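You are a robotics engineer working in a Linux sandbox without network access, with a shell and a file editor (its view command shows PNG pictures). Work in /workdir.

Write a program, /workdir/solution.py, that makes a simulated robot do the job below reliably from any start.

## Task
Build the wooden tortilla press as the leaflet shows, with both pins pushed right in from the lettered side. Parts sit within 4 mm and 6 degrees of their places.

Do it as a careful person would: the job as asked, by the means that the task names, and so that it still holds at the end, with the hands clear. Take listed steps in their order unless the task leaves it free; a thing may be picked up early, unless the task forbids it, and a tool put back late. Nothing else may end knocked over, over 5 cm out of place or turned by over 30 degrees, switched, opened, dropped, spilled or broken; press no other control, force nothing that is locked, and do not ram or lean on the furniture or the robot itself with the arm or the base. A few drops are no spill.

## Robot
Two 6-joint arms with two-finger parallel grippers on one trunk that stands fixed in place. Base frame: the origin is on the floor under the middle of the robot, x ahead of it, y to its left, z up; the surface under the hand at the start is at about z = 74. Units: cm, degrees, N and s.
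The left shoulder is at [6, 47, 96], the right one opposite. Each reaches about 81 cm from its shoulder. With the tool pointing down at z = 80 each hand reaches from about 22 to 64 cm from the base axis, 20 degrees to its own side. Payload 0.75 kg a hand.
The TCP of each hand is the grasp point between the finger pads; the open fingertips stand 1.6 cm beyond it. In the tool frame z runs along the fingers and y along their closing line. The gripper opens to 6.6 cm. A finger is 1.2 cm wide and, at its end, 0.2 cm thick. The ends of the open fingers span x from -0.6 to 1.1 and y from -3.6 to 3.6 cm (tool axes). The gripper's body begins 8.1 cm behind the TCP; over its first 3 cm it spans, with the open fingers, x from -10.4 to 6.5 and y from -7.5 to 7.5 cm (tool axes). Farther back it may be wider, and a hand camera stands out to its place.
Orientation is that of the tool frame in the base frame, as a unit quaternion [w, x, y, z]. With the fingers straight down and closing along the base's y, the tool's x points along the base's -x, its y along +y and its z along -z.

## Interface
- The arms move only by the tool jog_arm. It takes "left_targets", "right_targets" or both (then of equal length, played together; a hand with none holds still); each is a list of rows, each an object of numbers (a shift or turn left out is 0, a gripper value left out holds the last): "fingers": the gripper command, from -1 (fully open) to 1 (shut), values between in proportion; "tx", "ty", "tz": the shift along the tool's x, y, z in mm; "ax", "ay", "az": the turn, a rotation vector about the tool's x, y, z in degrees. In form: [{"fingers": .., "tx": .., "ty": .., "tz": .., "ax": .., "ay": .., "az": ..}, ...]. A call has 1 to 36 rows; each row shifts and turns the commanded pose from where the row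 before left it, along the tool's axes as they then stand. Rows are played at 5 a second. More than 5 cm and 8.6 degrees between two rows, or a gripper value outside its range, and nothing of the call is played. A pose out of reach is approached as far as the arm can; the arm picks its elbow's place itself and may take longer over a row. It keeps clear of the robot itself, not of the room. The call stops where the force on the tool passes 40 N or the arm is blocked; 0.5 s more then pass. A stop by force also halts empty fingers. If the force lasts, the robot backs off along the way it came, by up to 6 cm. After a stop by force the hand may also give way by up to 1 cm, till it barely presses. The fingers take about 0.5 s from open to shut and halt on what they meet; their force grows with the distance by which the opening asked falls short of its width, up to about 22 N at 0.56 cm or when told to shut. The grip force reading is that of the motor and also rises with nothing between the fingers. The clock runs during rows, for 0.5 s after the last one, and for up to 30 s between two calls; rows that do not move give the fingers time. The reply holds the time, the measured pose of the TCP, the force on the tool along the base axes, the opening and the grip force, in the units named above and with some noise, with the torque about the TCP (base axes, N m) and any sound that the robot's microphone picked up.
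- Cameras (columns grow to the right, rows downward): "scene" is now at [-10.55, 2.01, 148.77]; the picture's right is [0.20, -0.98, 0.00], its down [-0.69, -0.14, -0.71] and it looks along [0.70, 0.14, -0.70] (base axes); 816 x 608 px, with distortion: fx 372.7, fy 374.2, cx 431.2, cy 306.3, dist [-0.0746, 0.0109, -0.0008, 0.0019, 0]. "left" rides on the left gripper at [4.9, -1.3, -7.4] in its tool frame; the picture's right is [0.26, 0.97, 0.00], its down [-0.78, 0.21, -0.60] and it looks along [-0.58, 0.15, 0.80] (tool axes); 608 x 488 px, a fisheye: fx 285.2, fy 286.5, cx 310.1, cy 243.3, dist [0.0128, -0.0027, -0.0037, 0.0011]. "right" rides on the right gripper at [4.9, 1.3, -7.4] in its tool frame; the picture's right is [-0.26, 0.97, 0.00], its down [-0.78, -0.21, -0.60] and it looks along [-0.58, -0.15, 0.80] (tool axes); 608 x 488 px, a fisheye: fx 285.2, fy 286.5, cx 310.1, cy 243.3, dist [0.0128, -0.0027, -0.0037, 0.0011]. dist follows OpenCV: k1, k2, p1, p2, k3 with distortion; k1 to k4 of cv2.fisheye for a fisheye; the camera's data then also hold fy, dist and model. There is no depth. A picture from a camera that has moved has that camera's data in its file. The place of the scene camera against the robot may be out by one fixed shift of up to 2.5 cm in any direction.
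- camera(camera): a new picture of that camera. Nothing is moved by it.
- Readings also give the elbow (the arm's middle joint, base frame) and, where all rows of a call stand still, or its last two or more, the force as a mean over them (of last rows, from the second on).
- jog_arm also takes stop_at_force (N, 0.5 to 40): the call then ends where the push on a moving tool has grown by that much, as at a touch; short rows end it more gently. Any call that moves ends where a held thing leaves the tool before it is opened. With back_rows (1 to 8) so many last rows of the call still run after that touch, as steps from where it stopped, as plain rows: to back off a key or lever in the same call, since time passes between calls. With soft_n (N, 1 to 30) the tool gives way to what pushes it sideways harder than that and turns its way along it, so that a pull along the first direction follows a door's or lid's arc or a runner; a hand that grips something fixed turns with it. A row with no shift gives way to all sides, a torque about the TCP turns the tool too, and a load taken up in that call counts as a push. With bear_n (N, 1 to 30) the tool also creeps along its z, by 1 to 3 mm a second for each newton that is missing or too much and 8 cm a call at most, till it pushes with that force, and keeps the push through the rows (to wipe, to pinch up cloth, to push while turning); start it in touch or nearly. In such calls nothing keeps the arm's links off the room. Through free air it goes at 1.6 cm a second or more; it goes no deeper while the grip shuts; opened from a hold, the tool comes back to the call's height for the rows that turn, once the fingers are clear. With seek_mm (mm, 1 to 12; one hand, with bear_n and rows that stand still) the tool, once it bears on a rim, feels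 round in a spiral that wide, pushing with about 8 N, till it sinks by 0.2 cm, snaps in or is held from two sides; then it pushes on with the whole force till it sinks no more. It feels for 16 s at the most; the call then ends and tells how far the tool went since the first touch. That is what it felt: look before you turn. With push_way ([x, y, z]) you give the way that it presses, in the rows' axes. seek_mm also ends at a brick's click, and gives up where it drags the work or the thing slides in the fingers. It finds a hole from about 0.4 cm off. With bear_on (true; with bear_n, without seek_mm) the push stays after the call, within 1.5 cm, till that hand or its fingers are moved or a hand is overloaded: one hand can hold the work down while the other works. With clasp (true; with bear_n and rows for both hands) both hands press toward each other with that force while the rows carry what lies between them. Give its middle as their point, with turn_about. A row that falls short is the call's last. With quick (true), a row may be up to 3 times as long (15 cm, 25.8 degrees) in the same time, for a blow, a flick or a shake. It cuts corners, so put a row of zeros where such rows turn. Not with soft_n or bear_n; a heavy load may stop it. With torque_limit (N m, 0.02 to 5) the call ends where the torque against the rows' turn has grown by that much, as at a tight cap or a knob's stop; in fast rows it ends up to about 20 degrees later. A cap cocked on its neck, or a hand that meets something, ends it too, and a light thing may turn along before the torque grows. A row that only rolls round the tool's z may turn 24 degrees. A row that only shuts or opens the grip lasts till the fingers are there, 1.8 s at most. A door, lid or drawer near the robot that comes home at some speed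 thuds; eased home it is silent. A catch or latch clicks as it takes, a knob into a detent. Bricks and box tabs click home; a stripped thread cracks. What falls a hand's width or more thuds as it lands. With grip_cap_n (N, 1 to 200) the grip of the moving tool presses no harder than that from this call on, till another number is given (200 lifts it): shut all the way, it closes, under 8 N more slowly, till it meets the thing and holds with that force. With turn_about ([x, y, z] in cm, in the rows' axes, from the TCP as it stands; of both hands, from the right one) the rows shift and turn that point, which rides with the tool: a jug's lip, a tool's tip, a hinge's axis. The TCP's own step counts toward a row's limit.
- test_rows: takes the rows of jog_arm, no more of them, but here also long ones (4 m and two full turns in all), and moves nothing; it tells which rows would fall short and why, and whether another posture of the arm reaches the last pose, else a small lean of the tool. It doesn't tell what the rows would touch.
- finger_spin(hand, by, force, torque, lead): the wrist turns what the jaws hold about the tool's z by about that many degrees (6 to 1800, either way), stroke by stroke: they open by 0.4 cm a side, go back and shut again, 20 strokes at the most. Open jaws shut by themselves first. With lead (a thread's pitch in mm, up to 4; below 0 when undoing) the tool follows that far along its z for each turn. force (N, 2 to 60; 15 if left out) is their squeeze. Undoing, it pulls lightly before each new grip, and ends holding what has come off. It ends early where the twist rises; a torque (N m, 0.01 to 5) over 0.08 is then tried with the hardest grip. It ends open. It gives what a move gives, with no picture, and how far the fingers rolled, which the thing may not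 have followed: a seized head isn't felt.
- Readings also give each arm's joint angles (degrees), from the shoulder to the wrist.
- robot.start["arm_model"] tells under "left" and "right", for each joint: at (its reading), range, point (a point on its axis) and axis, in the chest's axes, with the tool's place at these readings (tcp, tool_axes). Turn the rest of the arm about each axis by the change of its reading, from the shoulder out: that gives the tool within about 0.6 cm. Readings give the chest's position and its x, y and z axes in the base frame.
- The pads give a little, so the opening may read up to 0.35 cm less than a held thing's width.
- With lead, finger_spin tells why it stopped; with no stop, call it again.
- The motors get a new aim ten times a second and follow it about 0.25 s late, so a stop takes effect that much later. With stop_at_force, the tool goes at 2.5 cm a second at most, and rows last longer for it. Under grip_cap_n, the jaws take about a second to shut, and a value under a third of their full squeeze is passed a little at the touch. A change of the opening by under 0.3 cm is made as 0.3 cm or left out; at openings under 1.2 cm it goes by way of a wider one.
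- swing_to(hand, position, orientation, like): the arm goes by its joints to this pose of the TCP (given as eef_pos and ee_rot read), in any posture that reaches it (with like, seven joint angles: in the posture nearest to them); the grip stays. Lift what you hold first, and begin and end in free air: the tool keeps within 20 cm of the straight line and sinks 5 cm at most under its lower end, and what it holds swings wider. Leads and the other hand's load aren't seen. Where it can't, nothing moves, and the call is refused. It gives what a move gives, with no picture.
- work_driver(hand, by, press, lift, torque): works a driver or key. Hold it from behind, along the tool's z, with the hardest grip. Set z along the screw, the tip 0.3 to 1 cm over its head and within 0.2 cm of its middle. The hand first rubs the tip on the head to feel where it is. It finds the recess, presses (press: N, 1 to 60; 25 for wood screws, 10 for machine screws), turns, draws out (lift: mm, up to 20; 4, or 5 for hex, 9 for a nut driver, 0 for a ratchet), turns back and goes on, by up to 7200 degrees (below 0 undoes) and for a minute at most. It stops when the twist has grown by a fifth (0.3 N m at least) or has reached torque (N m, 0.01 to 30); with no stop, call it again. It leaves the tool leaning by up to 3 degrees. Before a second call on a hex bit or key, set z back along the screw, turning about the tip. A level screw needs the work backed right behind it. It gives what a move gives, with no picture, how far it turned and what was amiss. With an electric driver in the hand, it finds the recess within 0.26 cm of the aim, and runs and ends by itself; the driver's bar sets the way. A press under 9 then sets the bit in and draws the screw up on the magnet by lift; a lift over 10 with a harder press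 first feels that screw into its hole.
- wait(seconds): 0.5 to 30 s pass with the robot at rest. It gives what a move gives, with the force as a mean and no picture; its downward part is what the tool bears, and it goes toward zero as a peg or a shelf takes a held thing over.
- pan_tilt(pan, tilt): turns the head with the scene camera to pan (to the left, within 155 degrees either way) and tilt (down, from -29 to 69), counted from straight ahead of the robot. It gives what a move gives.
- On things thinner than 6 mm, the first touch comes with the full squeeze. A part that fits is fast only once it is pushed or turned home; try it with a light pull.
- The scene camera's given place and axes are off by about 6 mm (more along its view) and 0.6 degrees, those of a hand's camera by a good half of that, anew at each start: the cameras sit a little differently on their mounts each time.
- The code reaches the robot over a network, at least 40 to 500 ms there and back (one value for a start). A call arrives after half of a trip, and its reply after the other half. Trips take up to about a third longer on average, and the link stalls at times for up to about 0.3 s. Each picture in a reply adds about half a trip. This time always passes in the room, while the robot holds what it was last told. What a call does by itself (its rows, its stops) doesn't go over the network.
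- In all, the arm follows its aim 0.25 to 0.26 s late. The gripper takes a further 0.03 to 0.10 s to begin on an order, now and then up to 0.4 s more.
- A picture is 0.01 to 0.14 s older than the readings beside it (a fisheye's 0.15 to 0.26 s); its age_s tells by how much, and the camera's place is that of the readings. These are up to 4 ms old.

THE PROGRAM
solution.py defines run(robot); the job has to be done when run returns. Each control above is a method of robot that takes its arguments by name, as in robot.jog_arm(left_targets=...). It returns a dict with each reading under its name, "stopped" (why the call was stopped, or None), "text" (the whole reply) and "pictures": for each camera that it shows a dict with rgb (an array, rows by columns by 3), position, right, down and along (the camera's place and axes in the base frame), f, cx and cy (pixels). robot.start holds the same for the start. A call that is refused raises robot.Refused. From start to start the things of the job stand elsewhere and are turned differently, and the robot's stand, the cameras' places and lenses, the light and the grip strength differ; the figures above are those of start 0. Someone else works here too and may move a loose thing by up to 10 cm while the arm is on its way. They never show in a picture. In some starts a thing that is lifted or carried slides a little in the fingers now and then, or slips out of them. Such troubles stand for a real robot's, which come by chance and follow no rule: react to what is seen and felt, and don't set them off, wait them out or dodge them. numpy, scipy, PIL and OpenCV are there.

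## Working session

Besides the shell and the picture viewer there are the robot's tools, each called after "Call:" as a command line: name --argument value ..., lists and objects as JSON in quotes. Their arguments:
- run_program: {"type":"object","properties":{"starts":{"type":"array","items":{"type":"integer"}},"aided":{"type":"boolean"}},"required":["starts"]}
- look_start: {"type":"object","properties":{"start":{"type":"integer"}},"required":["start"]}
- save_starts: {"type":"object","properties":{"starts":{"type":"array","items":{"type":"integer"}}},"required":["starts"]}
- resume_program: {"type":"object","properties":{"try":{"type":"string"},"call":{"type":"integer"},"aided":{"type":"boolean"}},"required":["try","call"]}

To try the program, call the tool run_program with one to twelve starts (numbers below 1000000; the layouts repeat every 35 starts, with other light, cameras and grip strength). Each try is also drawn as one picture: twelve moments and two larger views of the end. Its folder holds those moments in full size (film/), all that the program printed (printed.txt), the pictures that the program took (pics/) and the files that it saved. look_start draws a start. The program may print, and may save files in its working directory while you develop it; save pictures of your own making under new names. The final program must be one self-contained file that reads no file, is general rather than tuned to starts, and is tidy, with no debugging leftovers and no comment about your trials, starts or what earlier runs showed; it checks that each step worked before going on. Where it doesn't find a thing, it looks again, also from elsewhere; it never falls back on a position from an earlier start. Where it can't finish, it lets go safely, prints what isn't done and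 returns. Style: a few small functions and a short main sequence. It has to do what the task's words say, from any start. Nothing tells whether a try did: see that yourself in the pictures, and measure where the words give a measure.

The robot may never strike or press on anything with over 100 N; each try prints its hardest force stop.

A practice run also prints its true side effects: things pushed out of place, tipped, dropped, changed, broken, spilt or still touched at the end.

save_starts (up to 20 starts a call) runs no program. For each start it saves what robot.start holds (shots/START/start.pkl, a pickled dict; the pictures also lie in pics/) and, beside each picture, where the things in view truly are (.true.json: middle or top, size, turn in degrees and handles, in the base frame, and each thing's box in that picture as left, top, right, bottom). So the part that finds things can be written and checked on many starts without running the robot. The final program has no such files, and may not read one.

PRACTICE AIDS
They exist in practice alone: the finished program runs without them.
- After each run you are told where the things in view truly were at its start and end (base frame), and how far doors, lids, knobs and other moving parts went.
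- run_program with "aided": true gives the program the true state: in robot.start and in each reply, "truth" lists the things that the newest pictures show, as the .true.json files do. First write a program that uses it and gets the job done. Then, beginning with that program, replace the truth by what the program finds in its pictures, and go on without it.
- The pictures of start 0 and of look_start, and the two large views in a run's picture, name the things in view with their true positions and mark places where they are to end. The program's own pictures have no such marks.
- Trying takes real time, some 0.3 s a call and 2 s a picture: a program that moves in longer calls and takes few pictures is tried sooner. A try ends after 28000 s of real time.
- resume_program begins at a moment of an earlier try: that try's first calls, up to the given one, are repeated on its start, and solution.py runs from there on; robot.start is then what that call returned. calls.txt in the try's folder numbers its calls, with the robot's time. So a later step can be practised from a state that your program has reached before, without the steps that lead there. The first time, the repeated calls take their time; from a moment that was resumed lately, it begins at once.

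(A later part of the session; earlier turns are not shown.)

```bash
cd /workdir && cat src/f_plan.py
```

```text
# ---------------------------------------------------------------- choosing hands, grasps and places

LEANS = range(-70, 71, 5)


def grasps(centres, yaws, leans=LEANS):
    """Tool poses on a thing that put the pads at a centre: every centre with every yaw and lean."""
    centre, yaw, lean = grid(range(len(centres)), yaws, leans).T
    return pose(np.array(centres)[centre]) @ about("z", yaw) @ about("y", lean) @ DOWN @ pose((-0.4, 0, 0))


LIFTS = {
    "short post": grasps([(0, 0, 6.2)], [0, 90]),
    "tall post": grasps([(0, 0, 9.0)], [0, 90]),
    "plate": grasps([(-0.7, 0, 4.3)], [0, 180]),
    "lever": grasps([(1.9, 0, 2.2)], [0, 180]),
    "pin": grasps([(-1.1, 0, 0.7)], [0, 180]),
}
RAISES = {kind: np.vstack([about("z", side) @ grasps([(0.8, 0, SHAPES[kind].top - 1.5)], [yaw], [lean * sign])
                           for lean in (50, 40, 60, 75, 90, 105, 120) for side in (0, 90)
                           for yaw, sign in ((0, 1), (180, -1))]) for kind in ("short post", "tall post")}
POKES = {"short post": (0, 0, 2.3), "tall post": (0, 0, 2.3), "plate": (4, 0, 3.7), "lever": (-4.5, 0, 1.3),
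         "pin": (-0.7, 0, 0)}
DRAGS = {
    "base": grasps([(x, 0, 3.2) for x in (-10.6, 10.6)], [0, 180], range(-45, 46, 15)),
    "plate": grasps([(x, 0, 4.3) for x in (-7, -1, 4)], [0, 180], range(-60, 61, 20)),
    "lever": grasps([(x, 0, 2.2) for x in (-4, 3, 10)], [0, 180], range(-60, 61, 20)),
}
ALIKE = {"short post": about("z", [0, 180]), "tall post": about("z", [0, 180]), "plate": about("z", [0]),
         "lever": about("z", [0]), "pin": about("x", range(-45, 46, 15))}
HAND_OVER = {"short post": 3, "tall post": 3, "plate": np.inf, "lever": 5, "pin": 2}


def width_in(grasp, kind):
    """How wide a thing is between the fingers."""
    if kind.endswith("post"):
        return 2.2 if abs(grasp[1, 1]) > 0.7 else 3.2
    return 2.2 if kind == "pin" else 3.9


def crowding(poses, points, reliefs):
    """A cost for bringing points near to things, which is infinite where they touch."""
    return sum(np.where(relief.gap(poses, points) < 0.1, cost, 0) for relief, cost in zip(reliefs, (np.inf, 0.5)))


def effort(arm, tools, mass=0.0, reliefs=(), opening=OPEN):
    """The cost of having the tool at these poses; infinite where it can't be done."""
    slant = 1 + tools[..., 2, 2]
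    cost = strain(arm.joints(tools), mass) + 3 * slant ** 2 + 0.5 * slant
    cost[np.isfinite(cost)] += crowding(tools[np.isfinite(cost)], hand_points(opening), reliefs)
    return cost


class Seat:
    """A place in the press: the part's pose in the base's frame, the way out, and where it must meet an opening."""

    def __init__(self, name, kind, side, at, out, gates, meets, before):
        self.name, self.kind, self.side, self.at, self.gates = name, kind, side, at, gates
        self.meets, self.part, self.pushes_left = [before[i] for i in meets], None, 0
        self.out = np.array(out, float)
        self.outside, self.deepest = pose(np.outer([gates[0] + 1.6, (gates[-1] - 1.5) * (kind == "pin")], out))
        self.tools = at @ ALIKE[kind][:, None] @ LIFTS[kind]
        stand = on_table(50, 0, 0)
        relief = Relief([put(stand @ s.at, piece) for s in before for piece in SHAPES[s.kind].pieces], 0.25)
        clear = relief.gap(stand @ self.deepest @ self.tools, hand_points(width_in(LIFTS[kind][0], kind) + 1)) > 0.1
        if "post" in kind:
            clear &= abs((put(self.tools, [(4.9, 0, -7.4)])[..., 0, :] - at[:3, 3]) @ self.out) > 3
        behind = {"plate": (1, 0, 0), "lever": (-1, 0, 0)}.get(kind, out)
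        self.cost = np.where(clear, 1 - unit(np.cross(self.tools[..., :3, 1], (0, 0, -1))) @ behind, np.inf)

    def place_cost(self, arm, site, some=np.s_[:, :], reliefs=()):
        """The cost of each way of putting the part in, with the base at the site."""
        return self.cost[some] + sum(effort(arm, site @ shift @ self.tools[some], MASS[self.kind], reliefs)
                                     for shift in (self.deepest, self.outside))

    def offset(self, point):
        """How far a point of the part is from its place, in the base's axes."""
        return (put(inv(self.part.carrier.pose()) @ self.part.pose(), [point]) - put(self.at, [point]))[0]

    def expect(self, offset, doubt):
        """Takes the part to be so far from its place; the farther out it is, the more play it has."""
        base, play = self.part.carrier, np.multiply(PLAY[self.kind], 1 + min(norm(offset), 3))
        self.part.settle(base.pose() @ pose(offset) @ self.at, play + np.r_[doubt, 0, 0, 0], base)

    def fault(self):
        """How far the part is from its place, as a share of the 0.4 cm and 6 degrees that are allowed."""
        T = inv(self.part.carrier.pose()) @ self.part.pose()
        axes = abs((T[:3, :3] * self.at[:3, :3]).sum(0))[:1 if self.kind == "pin" else 3]
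        return max(norm(self.offset(self.part.shape.middle)) / 0.4, np.degrees(np.arccos(min(*axes, 1))) / 6)

    def wants_push(self):
        """Whether a post or pin stands out, or a bar lies out of line; a small fault is not pursued for ever."""
        shift = self.offset(self.part.shape.middle)
        off = norm(shift[:2]) - 0.05 if self.kind in DRAGS else shift @ self.out + 0.08 * (self.kind == "pin")
        return off > 0.2 and (self.pushes_left > 0 or self.fault() > 2)

    def run_in(self):
        """The room that the part needs on its way in, in the base's frame."""
        corners = put(self.at, SHAPES[self.kind].corners)
        return np.vstack([corners, put(self.outside, corners)])


def make_seats():
    """The leaflet's steps; the pins come from the lettered side, which is the base's -y."""
    posts = [(f"{kind} {n}", kind, -end, pose((9.8 * end, y, 1.2)), (end, 0, 0), [3.8], [])
             for kind, end in (("short post", -1), ("tall post", 1)) for n, y in ((1, 3.15), (2, -3.15))]
    pins = [(f"pin {n}", "pin", -1, pose((x, -4.25, z), (0, 0, 90)), (0, -1, 0), [9.3, 7], meets)
            for n, x, z, meets in ((1, -9.8, 6.5, [1, 4, 0]), (2, 9.8, 9.3, [3, 6, 2]))]
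    plate = "plate", "plate", 1, pose((0, 0, 2.8)), (0, 0, 1), [8.5, 5.7, 3.5], [0, 1, 2, 3]
    lever = "lever", "lever", -1, pose((-1.55, 0, 8.0)), (0, 0, 1), [3.3], [2, 3]
    seats = []
    for step in *posts, plate, pins[0], lever, pins[1]:
        seats.append(Seat(*step, seats))
    return seats


def pick_cost(world, arm, thing, poses, holds, reliefs=None):
    """The cost of lifting a thing at these poses, for each of its alike poses and each hold."""
    tools = poses[..., None, None, :, :] @ ALIKE[thing.kind][:, None] @ holds
    opening, reliefs = width_in(LIFTS[thing.kind][-1], thing.kind) + 2, reliefs or world.reliefs(thing)
    return sum(effort(arm, shift @ tools, MASS[thing.kind], reliefs, opening) for shift in pose([(0, 0, 0), (0, 0, 4)]))


def choose(world, thing, seat):
    """The cheapest way to bring a thing to a seat: cost, arm, grasp, and the tool's last pose on the base."""
    ways, fixed = [], world.fixed_reliefs(thing)
    for arm in world.arms:
        pick = pick_cost(world, arm, thing, thing.pose(), LIFTS[thing.kind])
        place = seat.place_cost(arm, world.base.pose(), reliefs=fixed)
        hold = (pick.min(0) + place.min(0)).argmin()
        grasp = ALIKE[thing.kind][pick[:, hold].argmin()] @ LIFTS[thing.kind][hold]
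        ways.append((pick[:, hold].min() + place[:, hold].min(), arm, grasp, seat.tools[place[:, hold].argmin(), hold]))
    return min(ways, key=lambda way: way[0])


def readiness(world, thing, poses):
    """For each pose of a part, the cost of bringing it to its seat; out of reach, it grows with the distance."""
    seat = next(s for s in world.seats if s.kind == thing.kind and s.part is None)
    cost, fixed = np.full(len(poses), 20.0), world.fixed_reliefs(thing)
    for arm in world.arms:
        place = seat.place_cost(arm, world.site, reliefs=fixed).min(0)
        good = np.flatnonzero(place < place.min() + 1)
        if len(good):
            some = good[np.linspace(0, len(good) - 1, min(len(good), 8)).round().astype(int)]
            direct = (pick_cost(world, arm, thing, poses, LIFTS[thing.kind][some]).min(1) + place[some]).min(1)
            later = 6 + place.min() + 0.08 * norm(poses[:, :2, 3] - (45, 40 * arm.side), axis=1)
            cost = np.min([cost, direct, later], 0)
    return cost


def hemmed_in(world, thing):
    """Whether the press, once it stands, would make it hard for both hands to lift a pin or post."""
    press = [put(world.site @ shift @ seat.at, piece) for shift in pose(grid([-1, 1], [-1, 1], [0.5]))
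             for seat in world.seats if seat.kind != "pin" for piece in SHAPES[seat.kind].pieces]
    reliefs = [Relief(press + pieces_of(t for t in world.known() if t is not thing), 0.25)]
    return all(pick_cost(world, arm, thing, thing.pose(), LIFTS[thing.kind], reliefs).min() > 5 for arm in world.arms)


def site_cost(world, poses):
    """For each pose of the base, the cost of the steps that remain; its lettered side had best face the robot."""
    seats, fixed = [seat for seat in world.seats if seat.part is None], world.fixed_reliefs()
    cost = np.max([crowding(poses, seat.run_in(), fixed) for seat in seats], 0) + 3 * (1 - poses[:, 0, 1])
    for seat in sorted(seats, key=lambda s: s.kind != "plate"):
        ok, usable = np.isfinite(cost), (seat.cost < 1.5) & (np.arange(seat.cost.shape[1]) % len(LEANS) % 2 == 0)
        costs = []
        for arm in world.arms:
            ways = seat.place_cost(arm, poses[ok, None], usable, fixed[:seat.kind == "pin"])
            for pin in world.loose("pin")[:seat.kind == "pin"]:
                picks = pick_cost(world, arm, pin, pin.pose(), LIFTS["pin"]).min(0)
                ways += picks[np.nonzero(usable)[1]].clip(0, min(picks.min() + 1.5, 5))
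            detour = 0 if arm.side == seat.side else HAND_OVER[seat.kind] * poses[ok, 0, 3] / 40
            costs.append(ways.min(1, initial=np.inf) + detour)
        cost[ok] += np.minimum(*costs) * (0.5 if "post" in seat.kind else 1)
    return cost


def footprint(thing):
    """Points a little above the table that cover what the thing stands on."""
    low, high = thing.shape.corners.min(0), thing.shape.corners.max(0)
    return grid(*(np.linspace(a, b, int((b - a) / 2.5) + 2) for a, b in zip(low[:2], high[:2])), [0.5])


def spots_round(thing):
    """A grid of shifts and turns of a thing on the table, with its present pose in the middle."""
    T, shifts = thing.pose(), np.arange(-28, 29, 2)
    steps = grid(shifts, shifts, np.arange(-195, 196, 15))
    return on_table(*(steps + (T[0, 3], T[1, 3], heading(T))).T).reshape(29, 29, 27, 4, 4)


def covers(poses, points, pieces, margin):
    return Relief(pieces, margin).gap(poses, points) < 0


def stands_safely(world, thing, poses):
    """Whether a thing's middle part is well inside the table's edges."""
    points = put(poses, 0.4 * footprint(thing))[..., :2]
    return ((points > world.table[0] + 2.5) & (points < world.table[1] - 2.5)).all((-1, -2))


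def rest_cost(world, thing, poses, keep_out):
    """The cost of leaving a thing at each of these poses."""
    points, hard = footprint(thing), pieces_of(world.obstacles(thing))
    ok = stands_safely(world, thing, poses) & ~covers(poses, points, hard, 1) & ~covers(poses, points, keep_out, 2)
    cost = np.full(ok.shape, np.inf)
    cost[ok] = site_cost(world, poses[ok]) if thing is world.base else readiness(world, thing, poses[ok])
    cost[ok] += 0.5 * covers(poses[ok], points, hard, 3)
    return cost + (0 if thing is world.base else covers(poses, points, world.work_room(2.5), 0.5))


STEP_COST = 0.03 * norm(grid(*[[-1, 0, 1]] * 3) * (1, 1, 1.5), axis=1).reshape(3, 3, 3)


def spread(total, cost):
    """The least costs of reaching each node of a grid, from initial costs and the cost of passing a node."""
    for _ in range(80):
        before, total = total, np.minimum(total, grey_erosion(total, structure=-STEP_COST, mode="nearest") + cost)
        if (total == before).all():
            break
    return total


def trace_back(total, node):
    route, padded = [node], np.pad(total, 1, constant_values=np.inf)
    while total[node] > 0:
        near = padded[tuple(slice(i, i + 3) for i in node)] + np.where(STEP_COST > 0, STEP_COST, np.inf)
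        node = tuple(np.add(node, np.unravel_index(near.argmin(), near.shape)) - 1)
        route.append(node)
    return route[::-1]


def passing_cost(world, thing, spots):
    """The cost of sliding a thing through each pose; lighter parts can be cleared away first."""
    points, hard = footprint(thing), world.obstacles(thing)
    cost = np.where(stands_safely(world, thing, spots), 0.0, 3)
    cost += 4 * covers(spots, points, pieces_of(hard), 0.25) + 0.5 * covers(spots, points, pieces_of(hard), 1.5)
    for other in world.loose():
        if other is not thing and other not in hard:
            cost += (0.05 if "post" in other.kind else 0.25) * covers(spots, points, other.pieces(), 1.5)
    return cost


def cost_to_go(rest, passing, left, right):
    """For each spot, the least cost of staying or of being dragged on; the arms take turns where both can hold."""
    for holding in left, right, left:
        rest = np.minimum(rest, 0.7 + 0.3 * holding + spread(rest + 0.1 * holding, passing + 0.03 * holding))
    return rest


def plan_drag(world, thing, keep_out):
    """The next drag toward the best spot for a thing: arm, grasp and route. Empty if no drag is worth while."""
    spots, here, holds = spots_round(thing), (14, 14, 13), DRAGS[thing.kind]
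    rest, passing = rest_cost(world, thing, spots, keep_out), passing_cost(world, thing, spots)
    safe = np.maximum(rest, uniform_filter(np.minimum(rest, rest.min() + 2), 3))
    dbg.log("plan", thing.kind, "here", rest[here], "best", rest.min())  #D
    if rest[here] < safe.min() + 1:
        return ()
    hard = [world.relief(0.5, *(t for t in world.loose() if t not in world.obstacles(thing)))]
    holdings = np.array([[effort(arm, spots @ hold, 0, hard, 5.5) for hold in holds] for arm in world.arms])
    onward, start, best = cost_to_go(safe, passing, *holdings.min(1)), np.full(rest.shape, np.inf), (np.inf,)
    dbg.log("  onward", onward[here])  #D
    if rest[here] <= onward[here] + 0.3:
        return ()
    start[here], crowded = 0, crowding(thing.pose() @ holds, hand_points(5.5), world.reliefs(thing)).clip(0, 3)
    for arm, holding in zip(world.arms, holdings):
        first = holding[(..., *here)] + crowded
        for i in np.argsort(first)[:min(8, np.isfinite(first).sum())]:
            spin = np.where(np.isfinite(holding[i]), arm.joints(spots @ holds[i])[..., 5], 0)
            total = spread(start, np.where(morphological_gradient(spin, 3) > 200, np.inf, passing + 0.03 * holding[i]))
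            total_on = np.where(onward < onward[here] - 0.15, total + onward + 0.3 * first[i], np.inf)
            if total_on.min() < best[0]:
                end = np.unravel_index(total_on.argmin(), total.shape)
                best = total_on.min(), arm, holds[i], np.array([spots[node] for node in trace_back(total, end)])
    if thing is world.base:
        world.site = spots[np.unravel_index((safe + spread(start, passing)).argmin(), rest.shape)]
    return best[1:]


def ways_to_lift(world, thing):
    """The handiest grasps on a small part, with cost and arm; if need be, a standing post is taken a little askew."""
    if thing.carrier:
        return [(0, thing.carrier, inv(thing.pose()) @ thing.carrier.pose())]
    holds, ways = (RAISES if thing.fallen() else LIFTS)[thing.kind], []
    for turns in ([0], [-20, 20])[:1 + ("post" in thing.kind and not thing.fallen())]:
        turned = (about("z", turns)[:, None] @ holds).reshape(-1, 4, 4)
        every = (ALIKE[thing.kind][:, None] @ turned).reshape(-1, 4, 4)
        for arm in world.arms:
            costs = pick_cost(world, arm, thing, thing.pose(), turned).ravel()
            ways += [(costs[i], arm, every[i]) for i in np.argsort(costs)[:14] if np.isfinite(costs[i])]
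        if ways:
            break
    return ways


def awkwardness(world, part, room):
    """A key for choosing among like parts: one that can be lifted, is easy to put in, or stands in the room needed."""
    T = part.pose()
    cost = readiness(world, part, T[None])[0] - 2 * covers(T, footprint(part), room, 1.25)
    return not ways_to_lift(world, part), cost


def squaring(grasp):
    """The turn that brings a face of the thing square to the fingers: they turn a post so, and a pin is round."""
    closing = grasp[:3, 1]
    face = np.eye(3)[abs(closing[:2]).argmax()]
    axis = np.cross(face * np.sign(face @ closing), closing)
    return pose(turn=unit(axis) * np.degrees(np.arcsin(norm(axis))))


def lying_cost(world, post, poses):
    """For each pose of a fallen post, the cost of standing it up from there later on."""
    picks = np.min([pick_cost(world, arm, post, poses, RAISES[post.kind][:4]) for arm in world.arms], (0, 2, 3))
    free = world.relief(3, post).gap(poses, grid([0], [0], np.linspace(0, post.shape.top, 5))) > 0
    return np.where(free & stands_safely(world, post, poses @ pose(post.shape.middle)), 13 + picks, np.inf)


def plan_hop(world, thing, keep_out=()):
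    """The best way to lift a small part to another spot: cost, arm, grasp and that spot."""
    places = spots_round(thing)[::2, ::2, 1:-2:2].reshape(-1, 4, 4)
    spots = places @ RESTS[thing.kind][thing.kind == "pin"]
    rest = rest_cost(world, thing, spots, [*keep_out, *pieces_of(t for t in world.loose() if t is not thing)])
    if thing.fallen() and not thing.carrier:
        turned = places @ inv(flat(thing.pose())) @ thing.pose()
        spots, rest = np.vstack([spots, turned]), np.r_[rest, lying_cost(world, thing, turned)]
    rest += 0.01 * norm(spots[:, :3, 3] - thing.pose()[:3, 3], axis=1)
    best, reliefs = (np.inf, None, None, None), world.reliefs(thing)
    for pick, arm, grasp in ways_to_lift(world, thing):
        cost = rest + 0.5 * pick + effort(arm, spots @ inv(squaring(grasp)) @ grasp, MASS[thing.kind], reliefs, 4.5)
        if cost.min() < best[0]:
            best = cost.min(), arm, grasp, spots[cost.argmin()]
    return best


def vantage(arm, points, azimuth, busy=()):
    """A tool pose from which the camera sees these points, clear of the other hand at its busy poses."""
    turn, height, distance, aside = grid(np.arange(0, 360, 15), [20, 35, 50], [21, 26, 32], [20, 32]).T
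    eyes = pose(points.mean(0)) @ about("z", turn + 180) @ about("y", height) @ pose(np.outer(distance, (-1, 0, 0)))
    tools = eyes @ about("y", aside - 90) @ DOWN @ pose(-arm.mount[:3, 3])
    joints, other = arm.joints(tools), arm.other()
    cost = strain(joints) + 1 - np.cos(np.radians(turn - azimuth)) + 0.05 * distance + 0.01 * abs(height - 35)
    cost[arm.world.relief(2).gap(tools, hand_points(OPEN)) < 2] = np.inf
    solids = [(t.shape, t.pose()) for t in arm.world.known()] + [s for T in busy for s in other.solids(T)]
    taken, best = other.outside(other.joints(np.array([other.pose(), *busy]))), np.flatnonzero(np.isfinite(cost))
    for i in best:
        hidden = [shape.hides((inv(T) @ eyes[i])[:3, 3], put(inv(T), points)) for shape, T in solids]
        gap = clearance(arm.outside(joints[i]), taken)
        cost[i] += 4 * np.any(hidden, 0).mean() + (np.inf if gap < 3.5 else 0.1 * max(8 - gap, 0))
    for i in best[np.argsort(cost[best])]:
        if np.isfinite(cost[i]) and arm.route(tools[i])[1] > 3:
            return tools[i]
    return None


def fingertips(points, ways, leans, rolls=(0,), spins=(0,)):
    """Tool poses that put the shut fingers' ends at these points, leaning along the ways and rolled about them."""
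    lean, roll, spin = grid(leans, rolls, spins).T
    slants = about("x", roll) @ about("y", -lean) @ about("z", spin) @ DOWN @ pose((-0.4, 0, -1.58))
    return ((pose(points) @ about("z", bearing(ways)))[..., None, :, :] @ slants).reshape(-1, 4, 4)


def cheapest_shove(world, thing, strokes):
    """Of each arm's first and last tool poses for shoving a thing: the best arm, first and last, if any."""
    best, reliefs = (np.inf,), world.reliefs(thing)
    for arm, (first, last) in zip(world.arms, strokes):
        cost = effort(arm, first, 0, reliefs, 0) + effort(arm, last, 0, reliefs, 0)
        if cost.min() < best[0]:
            best = cost.min(), arm, first[cost.argmin()], last[cost.argmin()]
    return best[1:]


def plan_rake(world, thing):
    """How to hook shut fingers over the far edge of a bar that is out of reach, and pull it nearer."""
    top, ends = (5.2, (-9, 4)) if thing.kind == "plate" else (2.4, (-11, 11))
    points = put(thing.pose(), grid(np.linspace(*ends, 12), [0], [top - 1.1]))
    across, strokes = thing.pose()[:3, 1], []
    for arm in world.arms:
        outward = unit((points - (6, 47 * arm.side, 0)) * (1, 1, 0))
        tips = points + 3.2 * np.sign(outward @ across)[:, None] * across
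        strokes.append([fingertips(tips - pull * outward, outward, np.r_[25:50:5] - pull) for pull in (0, 7)])
    return cheapest_shove(world, thing, strokes)


def plan_nudge(world, thing):
    """How to shove a thing into the open; a lever is pushed across its top, which topples it from its side."""
    T, (close, wide) = thing.pose(), (world.relief(margin, thing) for margin in (0, 3))
    points, middle = put(T, thing.shape.points), put(T, [thing.shape.middle])[0]
    ways = about("z", range(0, 360, 20))[:, :3, 0]
    paths = pose(np.multiply.outer([2, 4, 6, 8], ways))
    blocked = close.gap(paths, points).min(0) < min(close.gap(np.eye(4), points), 0) - 0.6
    cost = (wide.height(put(paths, points)) > TABLE).mean((0, 2)) + 3 * blocked
    cost += 0.01 * cdist((middle + 8 * ways)[:, :2], [(40, 30), (40, -30)]).min(1)
    cost += 3 * ~stands_safely(world, thing, paths[-1] @ T) + abs(ways @ T[:3, 0]) * (thing.kind == "lever")
    for way in ways[np.argsort(cost)[:(cost < 3).sum()]]:
        aside = abs(np.cross(points - middle, way)[:, 2]).clip(0.4)
        tip = points[(points @ (way - (0, 0, 0.2)) + 3 * aside).argmin()] - 1.5 * way
        tip[2] = max(tip[2] - 0.8, close.height(tip) + 0.6)
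        stroke = [fingertips(tip + far * way, way, [0, 15, 30], [-25, 0, 25], [0, 180]) for far in (0, 9)]
        if plan := cheapest_shove(world, thing, [stroke] * 2):
            return plan
    return ()


def after_poke(seat):
    """The offset that is left after one push, which is kept short in case that the part jams."""
    ahead = seat.offset(POKES[seat.kind]) @ seat.out
    return seat.out * ahead / 2 * (ahead > 3.8)


def plan_poke(world, seat):
    """How to push a part toward home with shut fingers: a post or pin along its way in, a bar back into line."""
    point, base = np.array(POKES[seat.kind]), world.base.pose()
    offset, way, beyond = seat.offset(point), -seat.out, 0.2 if seat.kind == "pin" else 0.5
    if seat.kind in DRAGS:
        axis = abs(seat.offset(seat.part.shape.middle)[:2]).argmax()
        way, beyond = -np.sign(offset[axis]) * np.eye(3)[axis], 0.05
    depth = 0.05 * seat.part.shape.inside(point - np.outer(np.arange(0, 20, 0.05), way @ seat.at[:3, :3])).sum()
    face = put(seat.at, [point])[0] - (depth + 0.4) * way
    ends = face + offset - 0.8 * way, face + after_poke(seat) + beyond * way
    leans = [12, 20, 30, 40]["post" in seat.kind:]
    stroke = [base @ fingertips(end, way, leans, [-25, 0, 25], [0, 180]) for end in ends]
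    return cheapest_shove(world, seat.part, [stroke] * 2)
```

```bash
cd /workdir && sed -n 1,330p src/g_job.py
```

```text
# ---------------------------------------------------------------- looking

def check(view, thing, enough=0.7):
    """Measures a thing on the table; it is lost if it isn't near its place. If it showed faintly, less will do next."""
    world, doubts = view.world, [lying(0.1, 0.4), lying(1, 4), lying(1, 40)][:2 + ("post" in thing.kind)]
    doubts += [ANYHOW] * thing.dropped
    shows = view.measure(thing, *doubts, enough=min(enough, 0.57) if thing.faint else enough)
    thing.lost, thing.faint = not shows or mistaken(view, thing, thing.pose()), not shows and thing.misses == 0
    if thing is world.base and not thing.lost:
        world.lettered = np.clip(world.lettered + lettering(view), -1.5, 1.5)


def see(view, thing, enough=0.7):
    if thing.carrier:
        return see_press([view])
    check(view, thing, enough)
    if thing.lost:
        view.world.doubt_head()
        raise Trouble(f"the {thing.kind} is not where it was")


def see_held(view, arm):
    """Measures the load in the hand, which may have slid; False if it should show well but doesn't."""
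    freedom = (1, 0.2, 1, 1, 1, 0.2) if arm.load.kind == "pin" else np.ones(6)
    still, shifted, slid = np.multiply(freedom, [(0.04, 0.02, 0.04, 0.2, 0.5, 0.2), (0.5, 0.1, 0.5, 2, 8, 2),
                                                 (1, 0.1, 1.5, 2, 8, 2)])
    if view.edges_seen(arm.load).mean() > 0.4:
        return view.measure(arm.load, still, shifted, enough=0.62) or view.measure(arm.load, slid)
    view.measure(arm.load, still, enough=0.62)
    return True


def see_press(views):
    """Measures the base and the parts in it, beginning with what shows best; gives those that it saw."""
    base, seen = views[0].world.base, []
    shifts, slide = (lying(0.07, 0.3), lying(1, 4), lying(3, 12)), (0, 1.5, 0, 0, 0, 0)
    sights = [(view.edges_seen(t).sum(), view, t) for view in views for t in (base, *view.world.seated())]
    sights.sort(key=lambda sight: -sight[0])
    for edges, view, thing in sights:
        doubts = () if seen else shifts[:3 if edges > 80 else 1]
        if edges > 25 and (view.measure(thing, *doubts, enough=0.65, moved=base)
                           or thing.kind == "pin" and view.measure(thing, slide, enough=0.75)):
            seen.append(thing)
    if not seen and sights[0][0] > 80:
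        base.lost = True
        raise Trouble("the base is not where it was")
    return seen


def go_and_see(arm, points, azimuth, busy=()):
    """Takes the camera to where it sees these points, if there is such a place."""
    T = vantage(arm, points, azimuth, busy)
    dbg.log("vantage", arm.name, T if T is None else six(T @ DOWN))  #D
    if T is not None:
        arm.grip(OPEN)
        arm.travel(T)
    return T is not None


def views_round(world, points, azimuths):
    """Views of some points on the base, from each hand in turn."""
    for arm in world.arms:
        arm.other().park()
        for azimuth in azimuths:
            if go_and_see(arm, put(world.base.pose(), points), azimuth * arm.side):
                yield arm.look()


def views_of_table(world):
    """Views from the head, then from the hands."""
    yield world.look(0)
    for arm, azimuth in itertools.product(world.arms, (180, 90)):
        for y in 10, 35:
            if go_and_see(arm, grid([32, 52], arm.side * (y + np.array([-10, 10])), [TABLE + 9]), arm.side * azimuth):
                yield arm.look()
        arm.park()
    yield from map(world.look, (25, -25))


def take_stock(view, enough):
    """Checks the things on the table that are in view, and searches for those that are lost."""
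    world = view.world
    for thing in world.known():
        if thing.carrier is None and thing.kind != "leaflet" and view.edges_seen(thing).mean() > 0.45:
            check(view, thing, 0.65)
    for thing in world.things:
        if thing.lost:
            for other in world.known():
                view.picture.blank(other.shape, inv(view.eye()) @ other.pose())
            find(view, thing, enough)


def survey(world):
    """Makes sure where all things are."""
    for enough in 0.8, 0.65:
        for view in views_of_table(world):
            take_stock(view, enough)
            if not any(thing.lost for thing in world.things):
                return
    raise Trouble("can't find: " + ", ".join(thing.kind for thing in world.things if thing.lost))


def seek_stray(world, seat):
    """Searches the table for a part that keeps failing to show in its seat; if it is there, the seat is empty."""
    stray, seat.part.misses = Thing(world.belief, seat.kind), 0
    stray.drop(seat.part.pose())
    world.things.append(stray)
    try:
        survey(world)
    finally:
        world.things.remove(stray if stray.lost else seat.part)
        seat.part = seat.part if stray.lost else None


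def get_bearings(world):
    """Each hand looks at the base from three sides, which tells the errors of its arm and the lettered side."""
    for view in views_round(world, grid([-11, 0, 11], [-8.7, 8.7], [1.5, 3]), (180, 130, 70)):
        see(view, world.base)
        for thing in world.known():
            if thing.kind not in ("base", "leaflet") and view.edges_seen(thing).mean() > 0.7:
                check(view, thing)
    world.site = world.base.pose()


def inspect(world):
    """Measures anew how all the parts sit in the press."""
    for part in world.seated():
        part.loosen(PLAY[part.kind])
    for view in views_round(world, grid([-12, 12], [-6.7, 4.5], [4, 9]), (170, 100)):
        see_press([view])
    world.inspected = True
    dbg.inspected(world)  #D


# ---------------------------------------------------------------- handling

def take_hold(arm, thing, grasp):
    width, planned = width_in(grasp, thing.kind), thing.pose()
    arm.other().park()
    arm.grip(OPEN)
    arm.travel(raised(planned @ grasp, 6))
    see(arm.look(), thing)
    change = six(inv(planned) @ thing.pose())
    if norm(change[:3]) > 1.5 or norm(change[3:]) > 12:
        arm.world.doubt_head()
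        raise Trouble(f"the {thing.kind} lies otherwise than it seemed")
    arm.slide(raised(thing.pose() @ grasp, 3.5))
    see(arm.look(), thing, 0.62)
    arm.grip(width + (1.4 if thing.kind == "base" else 2))
    arm.reach(raised(thing.pose() @ grasp, 3.2), 0.2)
    arm.reach(thing.pose() @ grasp, 0.15, tries=3)
    arm.grip(0)
    dbg.log("gripped", thing.kind, arm.opening, width)  #D
    if not width - 0.5 < arm.opening < width + 0.3:
        raise Trouble(f"the fingers missed the {thing.kind}")


def pick(arm, thing, grasp):
    take_hold(arm, thing, grasp)
    arm.origin = thing.pose() @ squaring(grasp)
    thing.settle(arm.origin, (0.2, 0.15, 0.2, 1, 2, 1.5), arm, (0, 0, 0))
    arm.bear(thing)
    arm.slide(raised(arm.pose(), 3.5), speed=1.2)
    if not see_held(arm.look(), arm):
        raise Trouble(f"the {thing.kind} is not in the hand as it should be")
    if norm(arm.belief.x[thing.block][:3]) > 1.3:
        set_down(arm, arm.origin)
        raise Trouble(f"the {thing.kind} slid in the fingers")


def release(arm):
    arm.grip(min(arm.opening + 1.2, OPEN))
    arm.slide(raised(arm.pose(), 4.5), speed=1.2)


def let_go(arm, T, doubt, carrier=None):
    """Stops bearing and pushing, opens and withdraws; the thing is expected to stay at T."""
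    arm.load.settle(T, doubt, carrier)
    arm.bear(None)
    arm.slide(arm.pose(), free=False)
    release(arm)


def carry_to(arm, T):
    """The tool pose that puts the held thing at T."""
    return T @ inv(arm.load.pose()) @ arm.pose()


def set_down(arm, spot):
    """Lowers the load onto a spot; where the hand does not get down, the load stands already."""
    thing = arm.load
    arm.travel(carry_to(arm, raised(spot, 2.5)))
    see_held(arm.look(), arm)
    arm.reach(carry_to(arm, raised(spot, 1)), 0.2, tries=3)
    if thing.pose()[2, 3] < spot[2, 3] + 1.6:
        arm.slide(carry_to(arm, raised(spot, -0.2)), speed=0.4, free=False)
    let_go(arm, spot, lying(0.3, 2))
    check(arm.look(), thing)


def hop(world, thing, keep_out=(), limit=np.inf):
    """Lifts a small part to a better spot, if there is one that costs less than the limit."""
    cost, arm, grasp, spot = plan_hop(world, thing, keep_out)
    if cost < limit:
        dbg.log("hop", thing.kind, arm.name, cost, limit, thing.pose()[:2, 3], spot[:2, 3], six(grasp @ DOWN))  #D
        pick(arm, thing, grasp)
        set_down(arm, spot)
    elif limit == np.inf:
        nudge(world, thing)
        raise Trouble(f"the {thing.kind} could not be lifted where it lay")
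    return cost < limit


def haul(arm, thing, grasp, poses):
    """Slides a thing that the hand holds through these poses; False if it doesn't follow."""
    arm.slide(*raised(poses @ grasp, 0.15), free=False)
    thing.settle(flat(arm.pose() @ inv(grasp)), lying(0.4, 4), pivot=(*arm.pose()[:2, 3], TABLE))
    see(arm.look(), thing, 0.6)
    slip = six(inv(thing.pose() @ grasp) @ arm.pose())
    dbg.log("  slip", slip, six(inv(poses[-1]) @ thing.pose()))  #D
    return norm(slip[:3]) < 1.5 and norm(slip[3:]) < 12


def drag(arm, thing, grasp, route):
    """Slides a thing along a route, a stretch at a time, and at last by as much as it lags behind."""
    take_hold(arm, thing, grasp)
    steps = six(inv(route[:-1]) @ route[1:])
    route = np.vstack([route[1:-1] @ pose6((steps[1:] - steps[:-1]) / 4), route[-1:]])
    if all(haul(arm, thing, grasp, route[start:start + 4]) for start in range(0, len(route), 4)):
        beyond = route[-1:] @ inv(thing.pose()) @ route[-1]
        if strain(arm.joints(beyond[0] @ grasp)) < 1.5:
            haul(arm, thing, grasp, beyond)
    arm.slide(thing.pose() @ grasp, free=False)
    release(arm)
    thing.settle(flat(thing.pose()), lying(0.5, 2))
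    see(arm.look(), thing)
    dbg.log("  dragged", six(inv(route[-1]) @ thing.pose()))  #D


def shove(thing, arm, first, last, rise=0.0):
    """Pushes a thing with shut fingers, in short rising taps so that it can right itself in between."""
    reference = thing.carrier or thing
    before = reference.pose()
    arm.other().park()
    arm.grip(OPEN)
    arm.travel(raised(first, 5))
    see(arm.look(), thing)
    arm.grip(0)
    first, last = reference.pose() @ inv(before) @ np.array([first, last])
    arm.reach(raised(first, 2), 0.2)
    arm.reach(first, 0.15, tries=2, free=False)
    taps, back = between(first, last), pose(0.7 * unit((first - last)[:3, 3]) - (0, 0, rise))
    for start, end in zip([first, *back @ taps], taps):
        arm.slide(start, end, speed=0.5, free=False)
        dbg.tapped(arm, end, thing)  #D
    arm.slide(back @ last, raised(back @ last, 5), free=False)
    arm.grip(OPEN)


def rake(world, thing):
    """Pulls the plate or the lever nearer, if it can't be gripped where it lies."""
    plan = thing.kind in DRAGS and plan_rake(world, thing)
    if not plan:
        raise Trouble(f"the {thing.kind} is out of reach")
    arm, first, last = plan
    dbg.log("rake", thing.kind)  #D
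    shove(thing, arm, first, last)
    thing.settle(pose(0.4 * (last - first)[:3, 3]) @ thing.pose(), lying(2, 15))
    see(arm.look(), thing)


def nudge(world, thing):
    """Shoves a thing into the open if it can; either way, the thing is then searched for anew."""
    if plan := plan_nudge(world, thing):
        dbg.log("nudge", thing.kind, plan[0].name, plan[1][:3, 3], plan[2][:3, 3])  #D
        shove(thing, *plan, rise=0.5 * (thing.kind == "lever"))
        thing.drop(pose(0.7 * (plan[2] - plan[1])[:3, 3]) @ thing.pose())
    else:
        thing.lost, thing.misses = True, 100


def make_room(world, room, *without):
    """Moves one of the lighter parts that stand in these clouds of points; False if none does."""
    for thing in sorted(world.loose(), key=lambda t: world.RANK[t.kind]):
        top = TABLE + thing.shape.top + 1.5
        low = [points[points[:, 2] < top] for points in room if points[:, 2].min() < top]
        movable = thing not in without and thing not in world.obstacles(without[0])
        if movable and covers(thing.pose(), footprint(thing), low, 1.25):
            return (relocate if thing.slides() else hop)(world, thing, low)
    return False


def relocate(world, thing, keep_out=()):
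    """Makes one move toward the spot that suits a big part best; False if no drag helps."""
    plan = plan_drag(world, thing, keep_out)
    if not plan:
        return False
    arm, grasp, route = plan
    if not make_room(world, [*put(route, thing.shape.corners), *put(route @ grasp, hand_points(5))], thing):
        dbg.log("drag", thing.kind, arm.name, six(grasp @ DOWN), *[np.r_[T[:2, 3], heading(T)] for T in route[[0, -1]]], len(route))  #D
        drag(arm, thing, grasp, route)
    return True


def withdraw(world):
    """Puts back what a hand still holds and parks both hands, the idle one first."""
    for arm in sorted(world.arms, key=lambda a: (a.load is not None, a.time)):
        if arm.holds():
            spot = plan_hop(world, arm.load)[3] if "post" in arm.load.kind or arm.load.dropped else None
            set_down(arm, arm.origin if spot is None else spot)
        if arm.load:
            arm.load.drop(arm.load.pose())
            arm.bear(None)
        if arm.shut:
            release(arm)
        arm.park()


# ---------------------------------------------------------------- putting a part in

class Insertion:
    """A held part on its way into its seat. Distances count from home along the way out."""
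    NOSES = {"plate": [HOLES["plate"], (8, 0, 0)], "lever": [HOLES["lever"]], "pin": [(9.3, 0, 0)]}
    NUDGES = np.array([(0, 0, 0), (0.2, 0, 0), (-0.2, 0, 0), (0, 0, 0.2), (0, 0, -0.2), (0.35, 0, 0), (-0.35, 0, 0)])
    RISES = np.outer([0, -1.5, 1.5, -3, -1.5, 3, 0], (0, 0, 1))
    STAYS_FROM = {"short post": 1.9, "tall post": 1.9, "plate": 0.8, "lever": 0.8, "pin": 6.7}

    def __init__(self, arm, seat, tool, grasp):
```

```bash
cd /workdir && sed -n 330,600p src/g_job.py; cat src/c_world.py
```

```text
    def __init__(self, arm, seat, tool, grasp):
        self.arm, self.seat, self.base = arm, seat, arm.world.base
        self.planned, self.home, self.goal = tool, tool, tool @ inv(grasp) @ squaring(grasp)
        self.noses, self.nudge = np.array(self.NOSES.get(seat.kind, [(0, 0, 0.8)])), np.zeros(3)
        self.lift, self.watched = 0.05 * ("post" in seat.kind), False

    def target(self, distance):
        """Where the part should be at this distance, in line with the holes that it meets as they stand."""
        offset = sum(seat.offset(HOLES[seat.kind]) for seat in self.seat.meets[:2]) * np.array([0.5, 0.5, 0])
        return self.base.pose() @ pose(distance * self.seat.out + offset + (0, 0, self.lift)) @ self.goal

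    def miss(self):
        """How far the part still is from home, and how far its nose is beside its way."""
        off = (put(self.arm.load.pose(), self.noses) - put(self.target(0), self.noses)) @ self.base.pose()[:3, :3]
        return (off @ self.seat.out).max(), norm(np.cross(off[0], self.seat.out))

    def needed(self):
        """The tool's pose on the base that puts the part home, as the part is held now."""
        return inv(self.base.pose()) @ carry_to(self.arm, self.target(0))

    def shift(self, distance, aside=0.0):
        return pose(distance * self.seat.out + self.nudge + (0, aside, 0))

    def call_watcher(self):
        """Brings the other hand's camera to where it sees the part meet the posts."""
        arm, gate = self.arm, self.seat.gates[0]
        busy = [carry_to(arm, self.target(distance)) for distance in (0, gate / 2, gate + 3)]
        posts = [seat.part for seat in self.seat.meets if "post" in seat.kind]
        tops = [put(post.pose(), grid([-1.7, 1.7], [-1.2, 1.2], [post.shape.top - 1])) for post in posts]
        noses = put(self.target(gate), self.noses[0] + grid(*[[-2.1, 2.1]] * 3))
        azimuth = heading(self.base.pose()) + (-50 if arm.side > 0 else 210)
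        self.watched = go_and_see(arm.other(), np.vstack([*tops, noses]), azimuth, [*busy, raised(busy[0], 4.5)])

    def views(self):
        return [arm.look() for arm in (self.arm, self.arm.other())[:1 + self.watched]]

    def look(self):
        """Measures the press and the part. The hand sees a pin end-on, so the watcher judges that one."""
        views, pin = self.views(), self.seat.kind == "pin"
        see_press(views)
        if not any(see_held(view, self.arm) for view in (views[::-1] if pin else views[:1])):
            raise Trouble(f"the {self.seat.kind} is not in the hand as it should be")
        if self.watched and not pin:
            views[1].measure(self.arm.load, enough=0.62)
        dbg.state(self)  #D

    def line_up(self, distance, free):
        """Brings the part in line with its way; from then on the hand keeps to that line."""
        for attempt in range(5):
            ahead, beside = self.miss()
            if norm(six(inv(self.planned) @ self.needed())[3:]) > 15:
                raise Trouble(f"the {self.seat.kind} has turned in the fingers")
            if beside < 0.07 + 0.02 * attempt and distance - 0.2 < ahead < distance + 0.6:
                break
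            nose = put(inv(self.arm.pose()) @ self.arm.load.pose(), self.noses)[0]
            T = carry_to(self.arm, self.target(np.clip(ahead, distance, distance + 0.2)))
            self.arm.reach(T, 0.09, nose, 4, free)
            self.look()
        self.home = self.needed()

    def move(self, *shifts):
        """Takes the hand through these shifts from home, and tells how far out the part then is."""
        self.arm.slide(*(self.base.pose() @ shift @ self.home for shift in shifts), speed=0.5, free=False)
        for seat in self.seat.meets:
            seat.part.jog()
        self.look()
        return self.miss()[0]

    def push(self, distance):
        """Moves the part on to this distance in short steps; where it catches, backs off and gives False."""
        ahead = self.miss()[0]
        steps = np.linspace(ahead, distance, int(abs(ahead - distance) / 1.7) + 2)
        if all(self.move(self.shift(a), self.shift(b)) < b + 0.45 for a, b in zip(steps, steps[1:])):
            return True
        dbg.log("  CAUGHT", self.seat.name, distance)  #D
        ahead = self.move(self.shift(self.miss()[0] + 0.7))
        hand = (inv(self.base.pose()) @ self.arm.pose() - self.home)[:3, 3] @ self.seat.out
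        self.home = pose((hand - ahead) * self.seat.out) @ self.home
        return False

    def edge_in(self, gate, side):
        """Leads one edge of the canted part into a narrow gap, presses it to that side and straightens it."""
        edge = pose(put(self.goal, self.noses)[0] - 1.5 * self.seat.out + (0, 1.8 * side, 0))
        cant = edge @ pose(turn=13 * np.cross(self.seat.out, (0, side, 0))) @ inv(edge)
        steps = [self.shift(gate + d, side * aside) @ cant for d, aside in ((0.4, -0.3), (-0.45, -0.3), (-0.45, 0.2))]
        dbg.log("  edge in", side)  #D
        self.move(*steps, self.shift(gate - 0.55, 0.2 * side))

    def pass_gate(self, gate):
        """Moves the part into an opening, in another way each time that it catches."""
        first, narrow = gate == self.seat.gates[0], self.seat.kind != "pin" and gate < 5
        for attempt, self.nudge in enumerate(self.lift * self.RISES if narrow else self.NUDGES):
            if first or self.seat.kind == "plate":
                self.line_up(gate + 0.4, first)
            if narrow and attempt % 3:
                self.edge_in(gate, (-1) ** attempt)
            if self.push(gate - 1):
                return
        raise Trouble(f"{self.seat.name} does not go in")

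    def push_home(self):
        """Goes the rest of the way; a post ends at the outer wall of its slot, which leaves most room between."""
        for self.nudge in self.lift * self.RISES[[0, 3, 2]]:
            if self.push(0.8):
                break
        else:
            raise Trouble(f"{self.seat.name} sticks")
        for beyond in 0.1, 0.25, 0.4, 0.6:
            if self.move(self.shift(-beyond)) < 0.12:
                break
        if self.lift:
            self.move(self.shift(-beyond, 0.05 * self.seat.at[1, 3]))

    def leave(self):
        """Lets go of the part in its seat, and sees how it sits."""
        seat, part, self.lift = self.seat, self.arm.load, 0
        ahead = 0 if seat.kind in DRAGS else max(self.miss()[0], 0)
        seat.part, seat.pushes_left = part, 8 if seat.kind == "pin" else 4
        let_go(self.arm, self.target(ahead), np.multiply(PLAY[part.kind], 1 + min(ahead, 3)), self.base)
        for other in seat.meets:
            other.part.jog()
        see_press(self.views())
        dbg.seated(self.arm.world, seat, self.goal)  #D

    def run(self):
        """Goes through all openings, or backs out. A pin is left half way, since it jams easily while it is held."""
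        arm, seat = self.arm, self.seat
        arm.travel(carry_to(arm, self.target(seat.gates[0] + 1.6)))
        if seat.meets:
            self.call_watcher()
        self.look()
        try:
            for gate in seat.gates:
                self.pass_gate(gate)
            if seat.kind != "pin":
                self.push_home()
        except Trouble as trouble:
            ahead, held = self.miss()[0], arm.holds()
            if ahead > (self.STAYS_FROM[seat.kind] if held else seat.gates[-1] - 0.3):
                if held:
                    arm.slide(self.base.pose() @ self.shift(seat.gates[0] + 1.5) @ self.home, speed=0.7, free=False)
                raise
            print(trouble)
            dbg.log("TROUBLE", trouble)  #D
        self.leave()


def assemble(world, seat):
    """Makes one move toward filling a seat: brings its part within reach, clears the way, or puts the part in."""
    base = world.base.pose()
    for part in [] if world.seated() else world.loose("short post") + world.loose("tall post") + world.loose("pin"):
        if hemmed_in(world, part) and hop(world, part, world.work_room(7), 9):
            return
    room = [put(base, seat.run_in())]
    thing = min(world.loose(seat.kind), key=lambda part: awkwardness(world, part, room))
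    cost, arm, grasp, tool = choose(world, thing, seat)
    if relocate(world, thing) if thing.slides() else cost > 1.5 and hop(world, thing, room, cost - 0.7):
        return
    if not np.isfinite(cost):
        return rake(world, thing)
    room.append(np.vstack([put(base @ shift @ tool, hand_points(5)) for shift in (np.eye(4), seat.outside)]))
    if not make_room(world, room, world.base, thing):
        dbg.log("choose", seat.name, cost, arm.name, thing.pose()[:3, 3], six(grasp @ DOWN), six(tool @ DOWN))  #D
        pick(arm, thing, grasp)
        Insertion(arm, seat, tool, grasp).run()


def poke(world, seat):
    """Pushes a part that isn't yet in its place, and sees how far it went. A pin's drooping head is lifted along."""
    if seat.pushes_left == 0:
        raise Trouble(f"{seat.name} does not go home")
    seat.pushes_left -= 1
    plan, before, after = plan_poke(world, seat), seat.offset(POKES[seat.kind]), after_poke(seat)
    dbg.log("poke", seat.name, seat.offset(seat.part.shape.middle), plan and (plan[0].name, six(plan[1] @ DOWN)[3:]))  #D
    if not plan:
        return
    world.inspected = False
    shove(seat.part, *plan, rise=0.085 * norm(before) * (seat.kind == "pin"))
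    for other in seat.meets:
        other.part.jog()
    seat.expect(0.35 * before + 0.65 * after, 0.35 * abs(before - after))
    if seat.part not in see_press([plan[0].look()]):
        seat.expect(before, 0.55 * abs(before - after))
        inspect(world)
    dbg.seated(world, seat, seat.at)  #D


def place_base(world):
    """Makes one move toward the best site for the empty base; False once it is there with its lettered side known."""
    if world.lettered < 0:
        world.base.anchor, world.lettered = world.base.anchor @ about("z", 180), -world.lettered
    if relocate(world, world.base):
        return True
    if world.lettered < 0.45:
        world.site = None
        raise Trouble("can't tell the lettered side")
    return False


def next_step(world):
    """Does what comes next; False if nothing is left to do."""
    survey(world)
    fallen = [thing for thing in world.loose() if thing.fallen()]
    doubted = [seat for seat in world.seats if seat.part and seat.part.misses > 40]
    seat = next((seat for seat in world.seats if seat.part is None or seat.wants_push()), None)
    if world.site is None:
        get_bearings(world)
    elif doubted:
        seek_stray(world, doubted[0])
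    elif fallen:
        hop(world, fallen[0])
    elif seat and (world.seated() or not place_base(world)):
        world.site = world.base.pose()
        (poke if seat.part else assemble)(world, seat)
    elif not seat and not world.inspected:
        inspect(world)
    else:
        return seat is not None
    return True


def run(robot):
    dbg.start(robot)  #D
    world = dbg.restore(robot) or World(robot)  #D
    #F world = World(robot)
    troubles = []
    for steps_left in range(80, -1, -1):
        try:
            withdraw(world)
            dbg.checkpoint(world)  #D
            hopeless = steps_left < 3 or len(troubles) > 15 or any(troubles.count(t) > 4 for t in troubles)
            if hopeless or not next_step(world):
                break
        except (Trouble, robot.Refused) as trouble:
            print(trouble)
            dbg.log("TROUBLE", trouble)  #D
            troubles.append(str(trouble))
    left = [seat.name for seat in world.seats if seat.part is None or seat.fault() > 1]
    print("Not done: " + ", ".join(left) if left else "The press is built.")
    dbg.finish(world)  #D


# ---------------------------------------------------------------- what is where

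class Belief:
    """A Kalman filter over small errors, six numbers to a block."""

    def __init__(self):
        self.x, self.P = np.zeros(0), np.zeros((0, 0))

    def block(self, sigma):
        self.x, self.P = np.pad(self.x, (0, 6)), np.pad(self.P, (0, 6))
        block = slice(len(self.x) - 6, len(self.x))
        self.loosen(block, sigma)
        return block

    def loosen(self, block, sigma):
        self.P[block, block] += np.diag(np.square(sigma))

    def fade(self, block, sigma, keep=0.0):
        """Forgets all but a share of what is known about a block."""
        self.x[block] *= keep
        self.P[block] *= keep
        self.P[:, block] *= keep
        self.loosen(block, np.multiply(sigma, np.sqrt(1 - keep ** 2)))

    def expect(self, pose_of):
        """A pose that depends on the state, its Jacobian and its covariance."""
        T = pose_of(self.x)
        J = six(inv(T) @ pose_of(self.x + 1e-3 * np.eye(len(self.x)))).T / 1e-3
        return T, J, J @ self.P @ J.T + np.diag(np.square([0.02] * 3 + [0.1] * 3))

    def learn(self, J, prior, error, covariance):
        gain = self.P @ J.T @ inv(prior)
        self.x += gain @ error
        self.P += gain @ (covariance - prior) @ gain.T


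def lying(shift, turn):
    """The doubt about a thing that rests on a level surface."""
    return np.array([shift, shift, 0.003, 0.02, 0.02, turn])


ANYHOW = np.array([1, 1, 1, 7, 7, 7])


class Thing:
    """A thing that is on the table, on another thing or in a hand."""

    def __init__(self, belief, kind):
        self.belief, self.kind, self.shape = belief, kind, SHAPES[kind]
        self.block = belief.block(np.zeros(6))
        self.carrier = self.anchor = self.pivot = None
        self.lost, self.dropped, self.faint, self.misses = True, False, False, 0.0

    def settle(self, T, sigma, carrier=None, pivot=None):
        """Takes the thing to be at T; its doubt is about the pivot, in the carrier's axes."""
        self.carrier, self.anchor = carrier, T if carrier is None else inv(carrier.pose()) @ T
        self.pivot = pose(self.anchor[:3, 3] if pivot is None else pivot)
        self.belief.fade(self.block, sigma)
        self.lost, self.misses = False, 0.0

    def drop(self, T):
        """Takes the thing to have fallen from T, so that it may lie anyhow."""
        self.settle(T, lying(1, 5))
        self.lost = self.dropped = True

    def loosen(self, sigma):
        self.belief.loosen(self.block, sigma)

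    def jog(self):
        """Allows for a touch, which may shift a part within the play of its seat."""
        self.belief.fade(self.block, PLAY[self.kind], 0.8)

    def pose(self, x=None):
        x = self.belief.x if x is None else x
        T = self.pivot @ pose6(x[..., self.block]) @ inv(self.pivot) @ self.anchor
        return T if self.carrier is None else self.carrier.pose(x) @ T

    def fallen(self):
        return "post" in self.kind and self.pose()[2, 2] < 0.7

    def slides(self):
        """Whether it is a big part that lies flat on the table."""
        return self.kind in DRAGS and self.pose()[2, 2] > 0.997 and self.pose()[2, 3] < TABLE + 0.7

    def pieces(self):
        """The room that the thing takes up, as convex pieces."""
        steps = [box(0.5 * z - 0.5, 20, -21, 21, 0, z).reshape(-1, 3) for z in np.arange(1.5, 28, 1.5)]
        T = self.pose()
        return [put(T, piece) for piece in (steps if self.kind == "leaflet" else self.shape.pieces)]


class View:
    """A picture in which things can be measured; eye_of gives the camera's pose for a state."""

    def __init__(self, world, picture, eye_of, screens=()):
        self.world, self.picture, self.eye_of, self.screens = world, picture, eye_of, list(screens)
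        dbg.view(self)  #D

    def eye(self):
        return self.eye_of(self.world.belief.x)

    def others(self, *without):
        to_eye = inv(self.eye())
        return self.screens + [(t.shape, to_eye @ t.pose()) for t in self.world.known() if t not in without]

    def edges_seen(self, thing):
        """For each edge point of a thing that faces the camera, whether it shows."""
        T = inv(self.eye()) @ thing.pose()
        return self.picture.shows(put(T, thing.shape.seen(inv(T)[:3, 3])[0]), self.others(thing))

    def measure(self, thing, *doubts, enough=0.7, wide=True, moved=None):
        """Fits a thing, with each doubt about it or about the moved thing till it fits well; learns from a good fit."""
        belief, before, fits = self.world.belief, self.world.belief.P, []
        for doubt in doubts or [np.zeros(6)]:
            belief.P = before.copy()
            (moved or thing).loosen(doubt)
            T, J, prior = belief.expect(lambda x: inv(self.eye_of(x)) @ thing.pose(x))
            score, error, covariance = fit(self.picture, thing.shape, T, prior, self.others(thing), wide)
            dbg.fitted(self, thing, T, error, covariance, score, enough)  #D
            fits.append((score - 0.03 * len(fits), belief.P, J, prior, error, covariance))
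            if score > 0.8:
                break
        score, loosened, *result = max(fits, key=lambda f: f[0])
        belief.P = loosened if score > enough else before
        thing.misses = max(thing.misses + self.edges_seen(thing).sum() * (0.55 - score), 0)
        if score > enough:
            belief.learn(*result)
        return bool(score > enough)


class Relief:
    """A height map of convex pieces on the table, widened by a margin."""
    CELL, CORNER, CELLS = 0.25, np.array([0, -90]), (440, 720)
    PLATFORM = box(0, 19, -89, 89, 0, 83).reshape(-1, 3)

    def __init__(self, pieces, margin):
        self.map = np.full(self.CELLS, TABLE, np.float32)
        for piece in sorted([self.PLATFORM, *pieces], key=lambda p: p[:, 2].max()):
            hull = cv2.convexHull(np.int32((piece[:, :2] - self.CORNER) / self.CELL)[:, ::-1].copy())
            cv2.fillConvexPoly(self.map, hull, piece[:, 2].max() + margin / 2)
        size = 2 * round(margin / self.CELL) + 1
        self.map = cv2.dilate(self.map, cv2.getStructuringElement(cv2.MORPH_ELLIPSE, (size, size)))

    def height(self, points):
        cells = np.clip(np.int32((points[..., :2] - self.CORNER) / self.CELL), 0, np.subtract(self.CELLS, 1))
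        return self.map[cells[..., 0], cells[..., 1]]

    def gap(self, poses, points):
        """How far the lowest of the points stays above the map, for each pose."""
        batches = np.array_split(poses.reshape(-1, 4, 4), poses.size * len(points) // 1000000 + 1)
        gaps = [(placed[..., 2] - self.height(placed)).min(-1) for placed in (put(T, points) for T in batches)]
        return np.concatenate(gaps).reshape(poses.shape[:-2])
```

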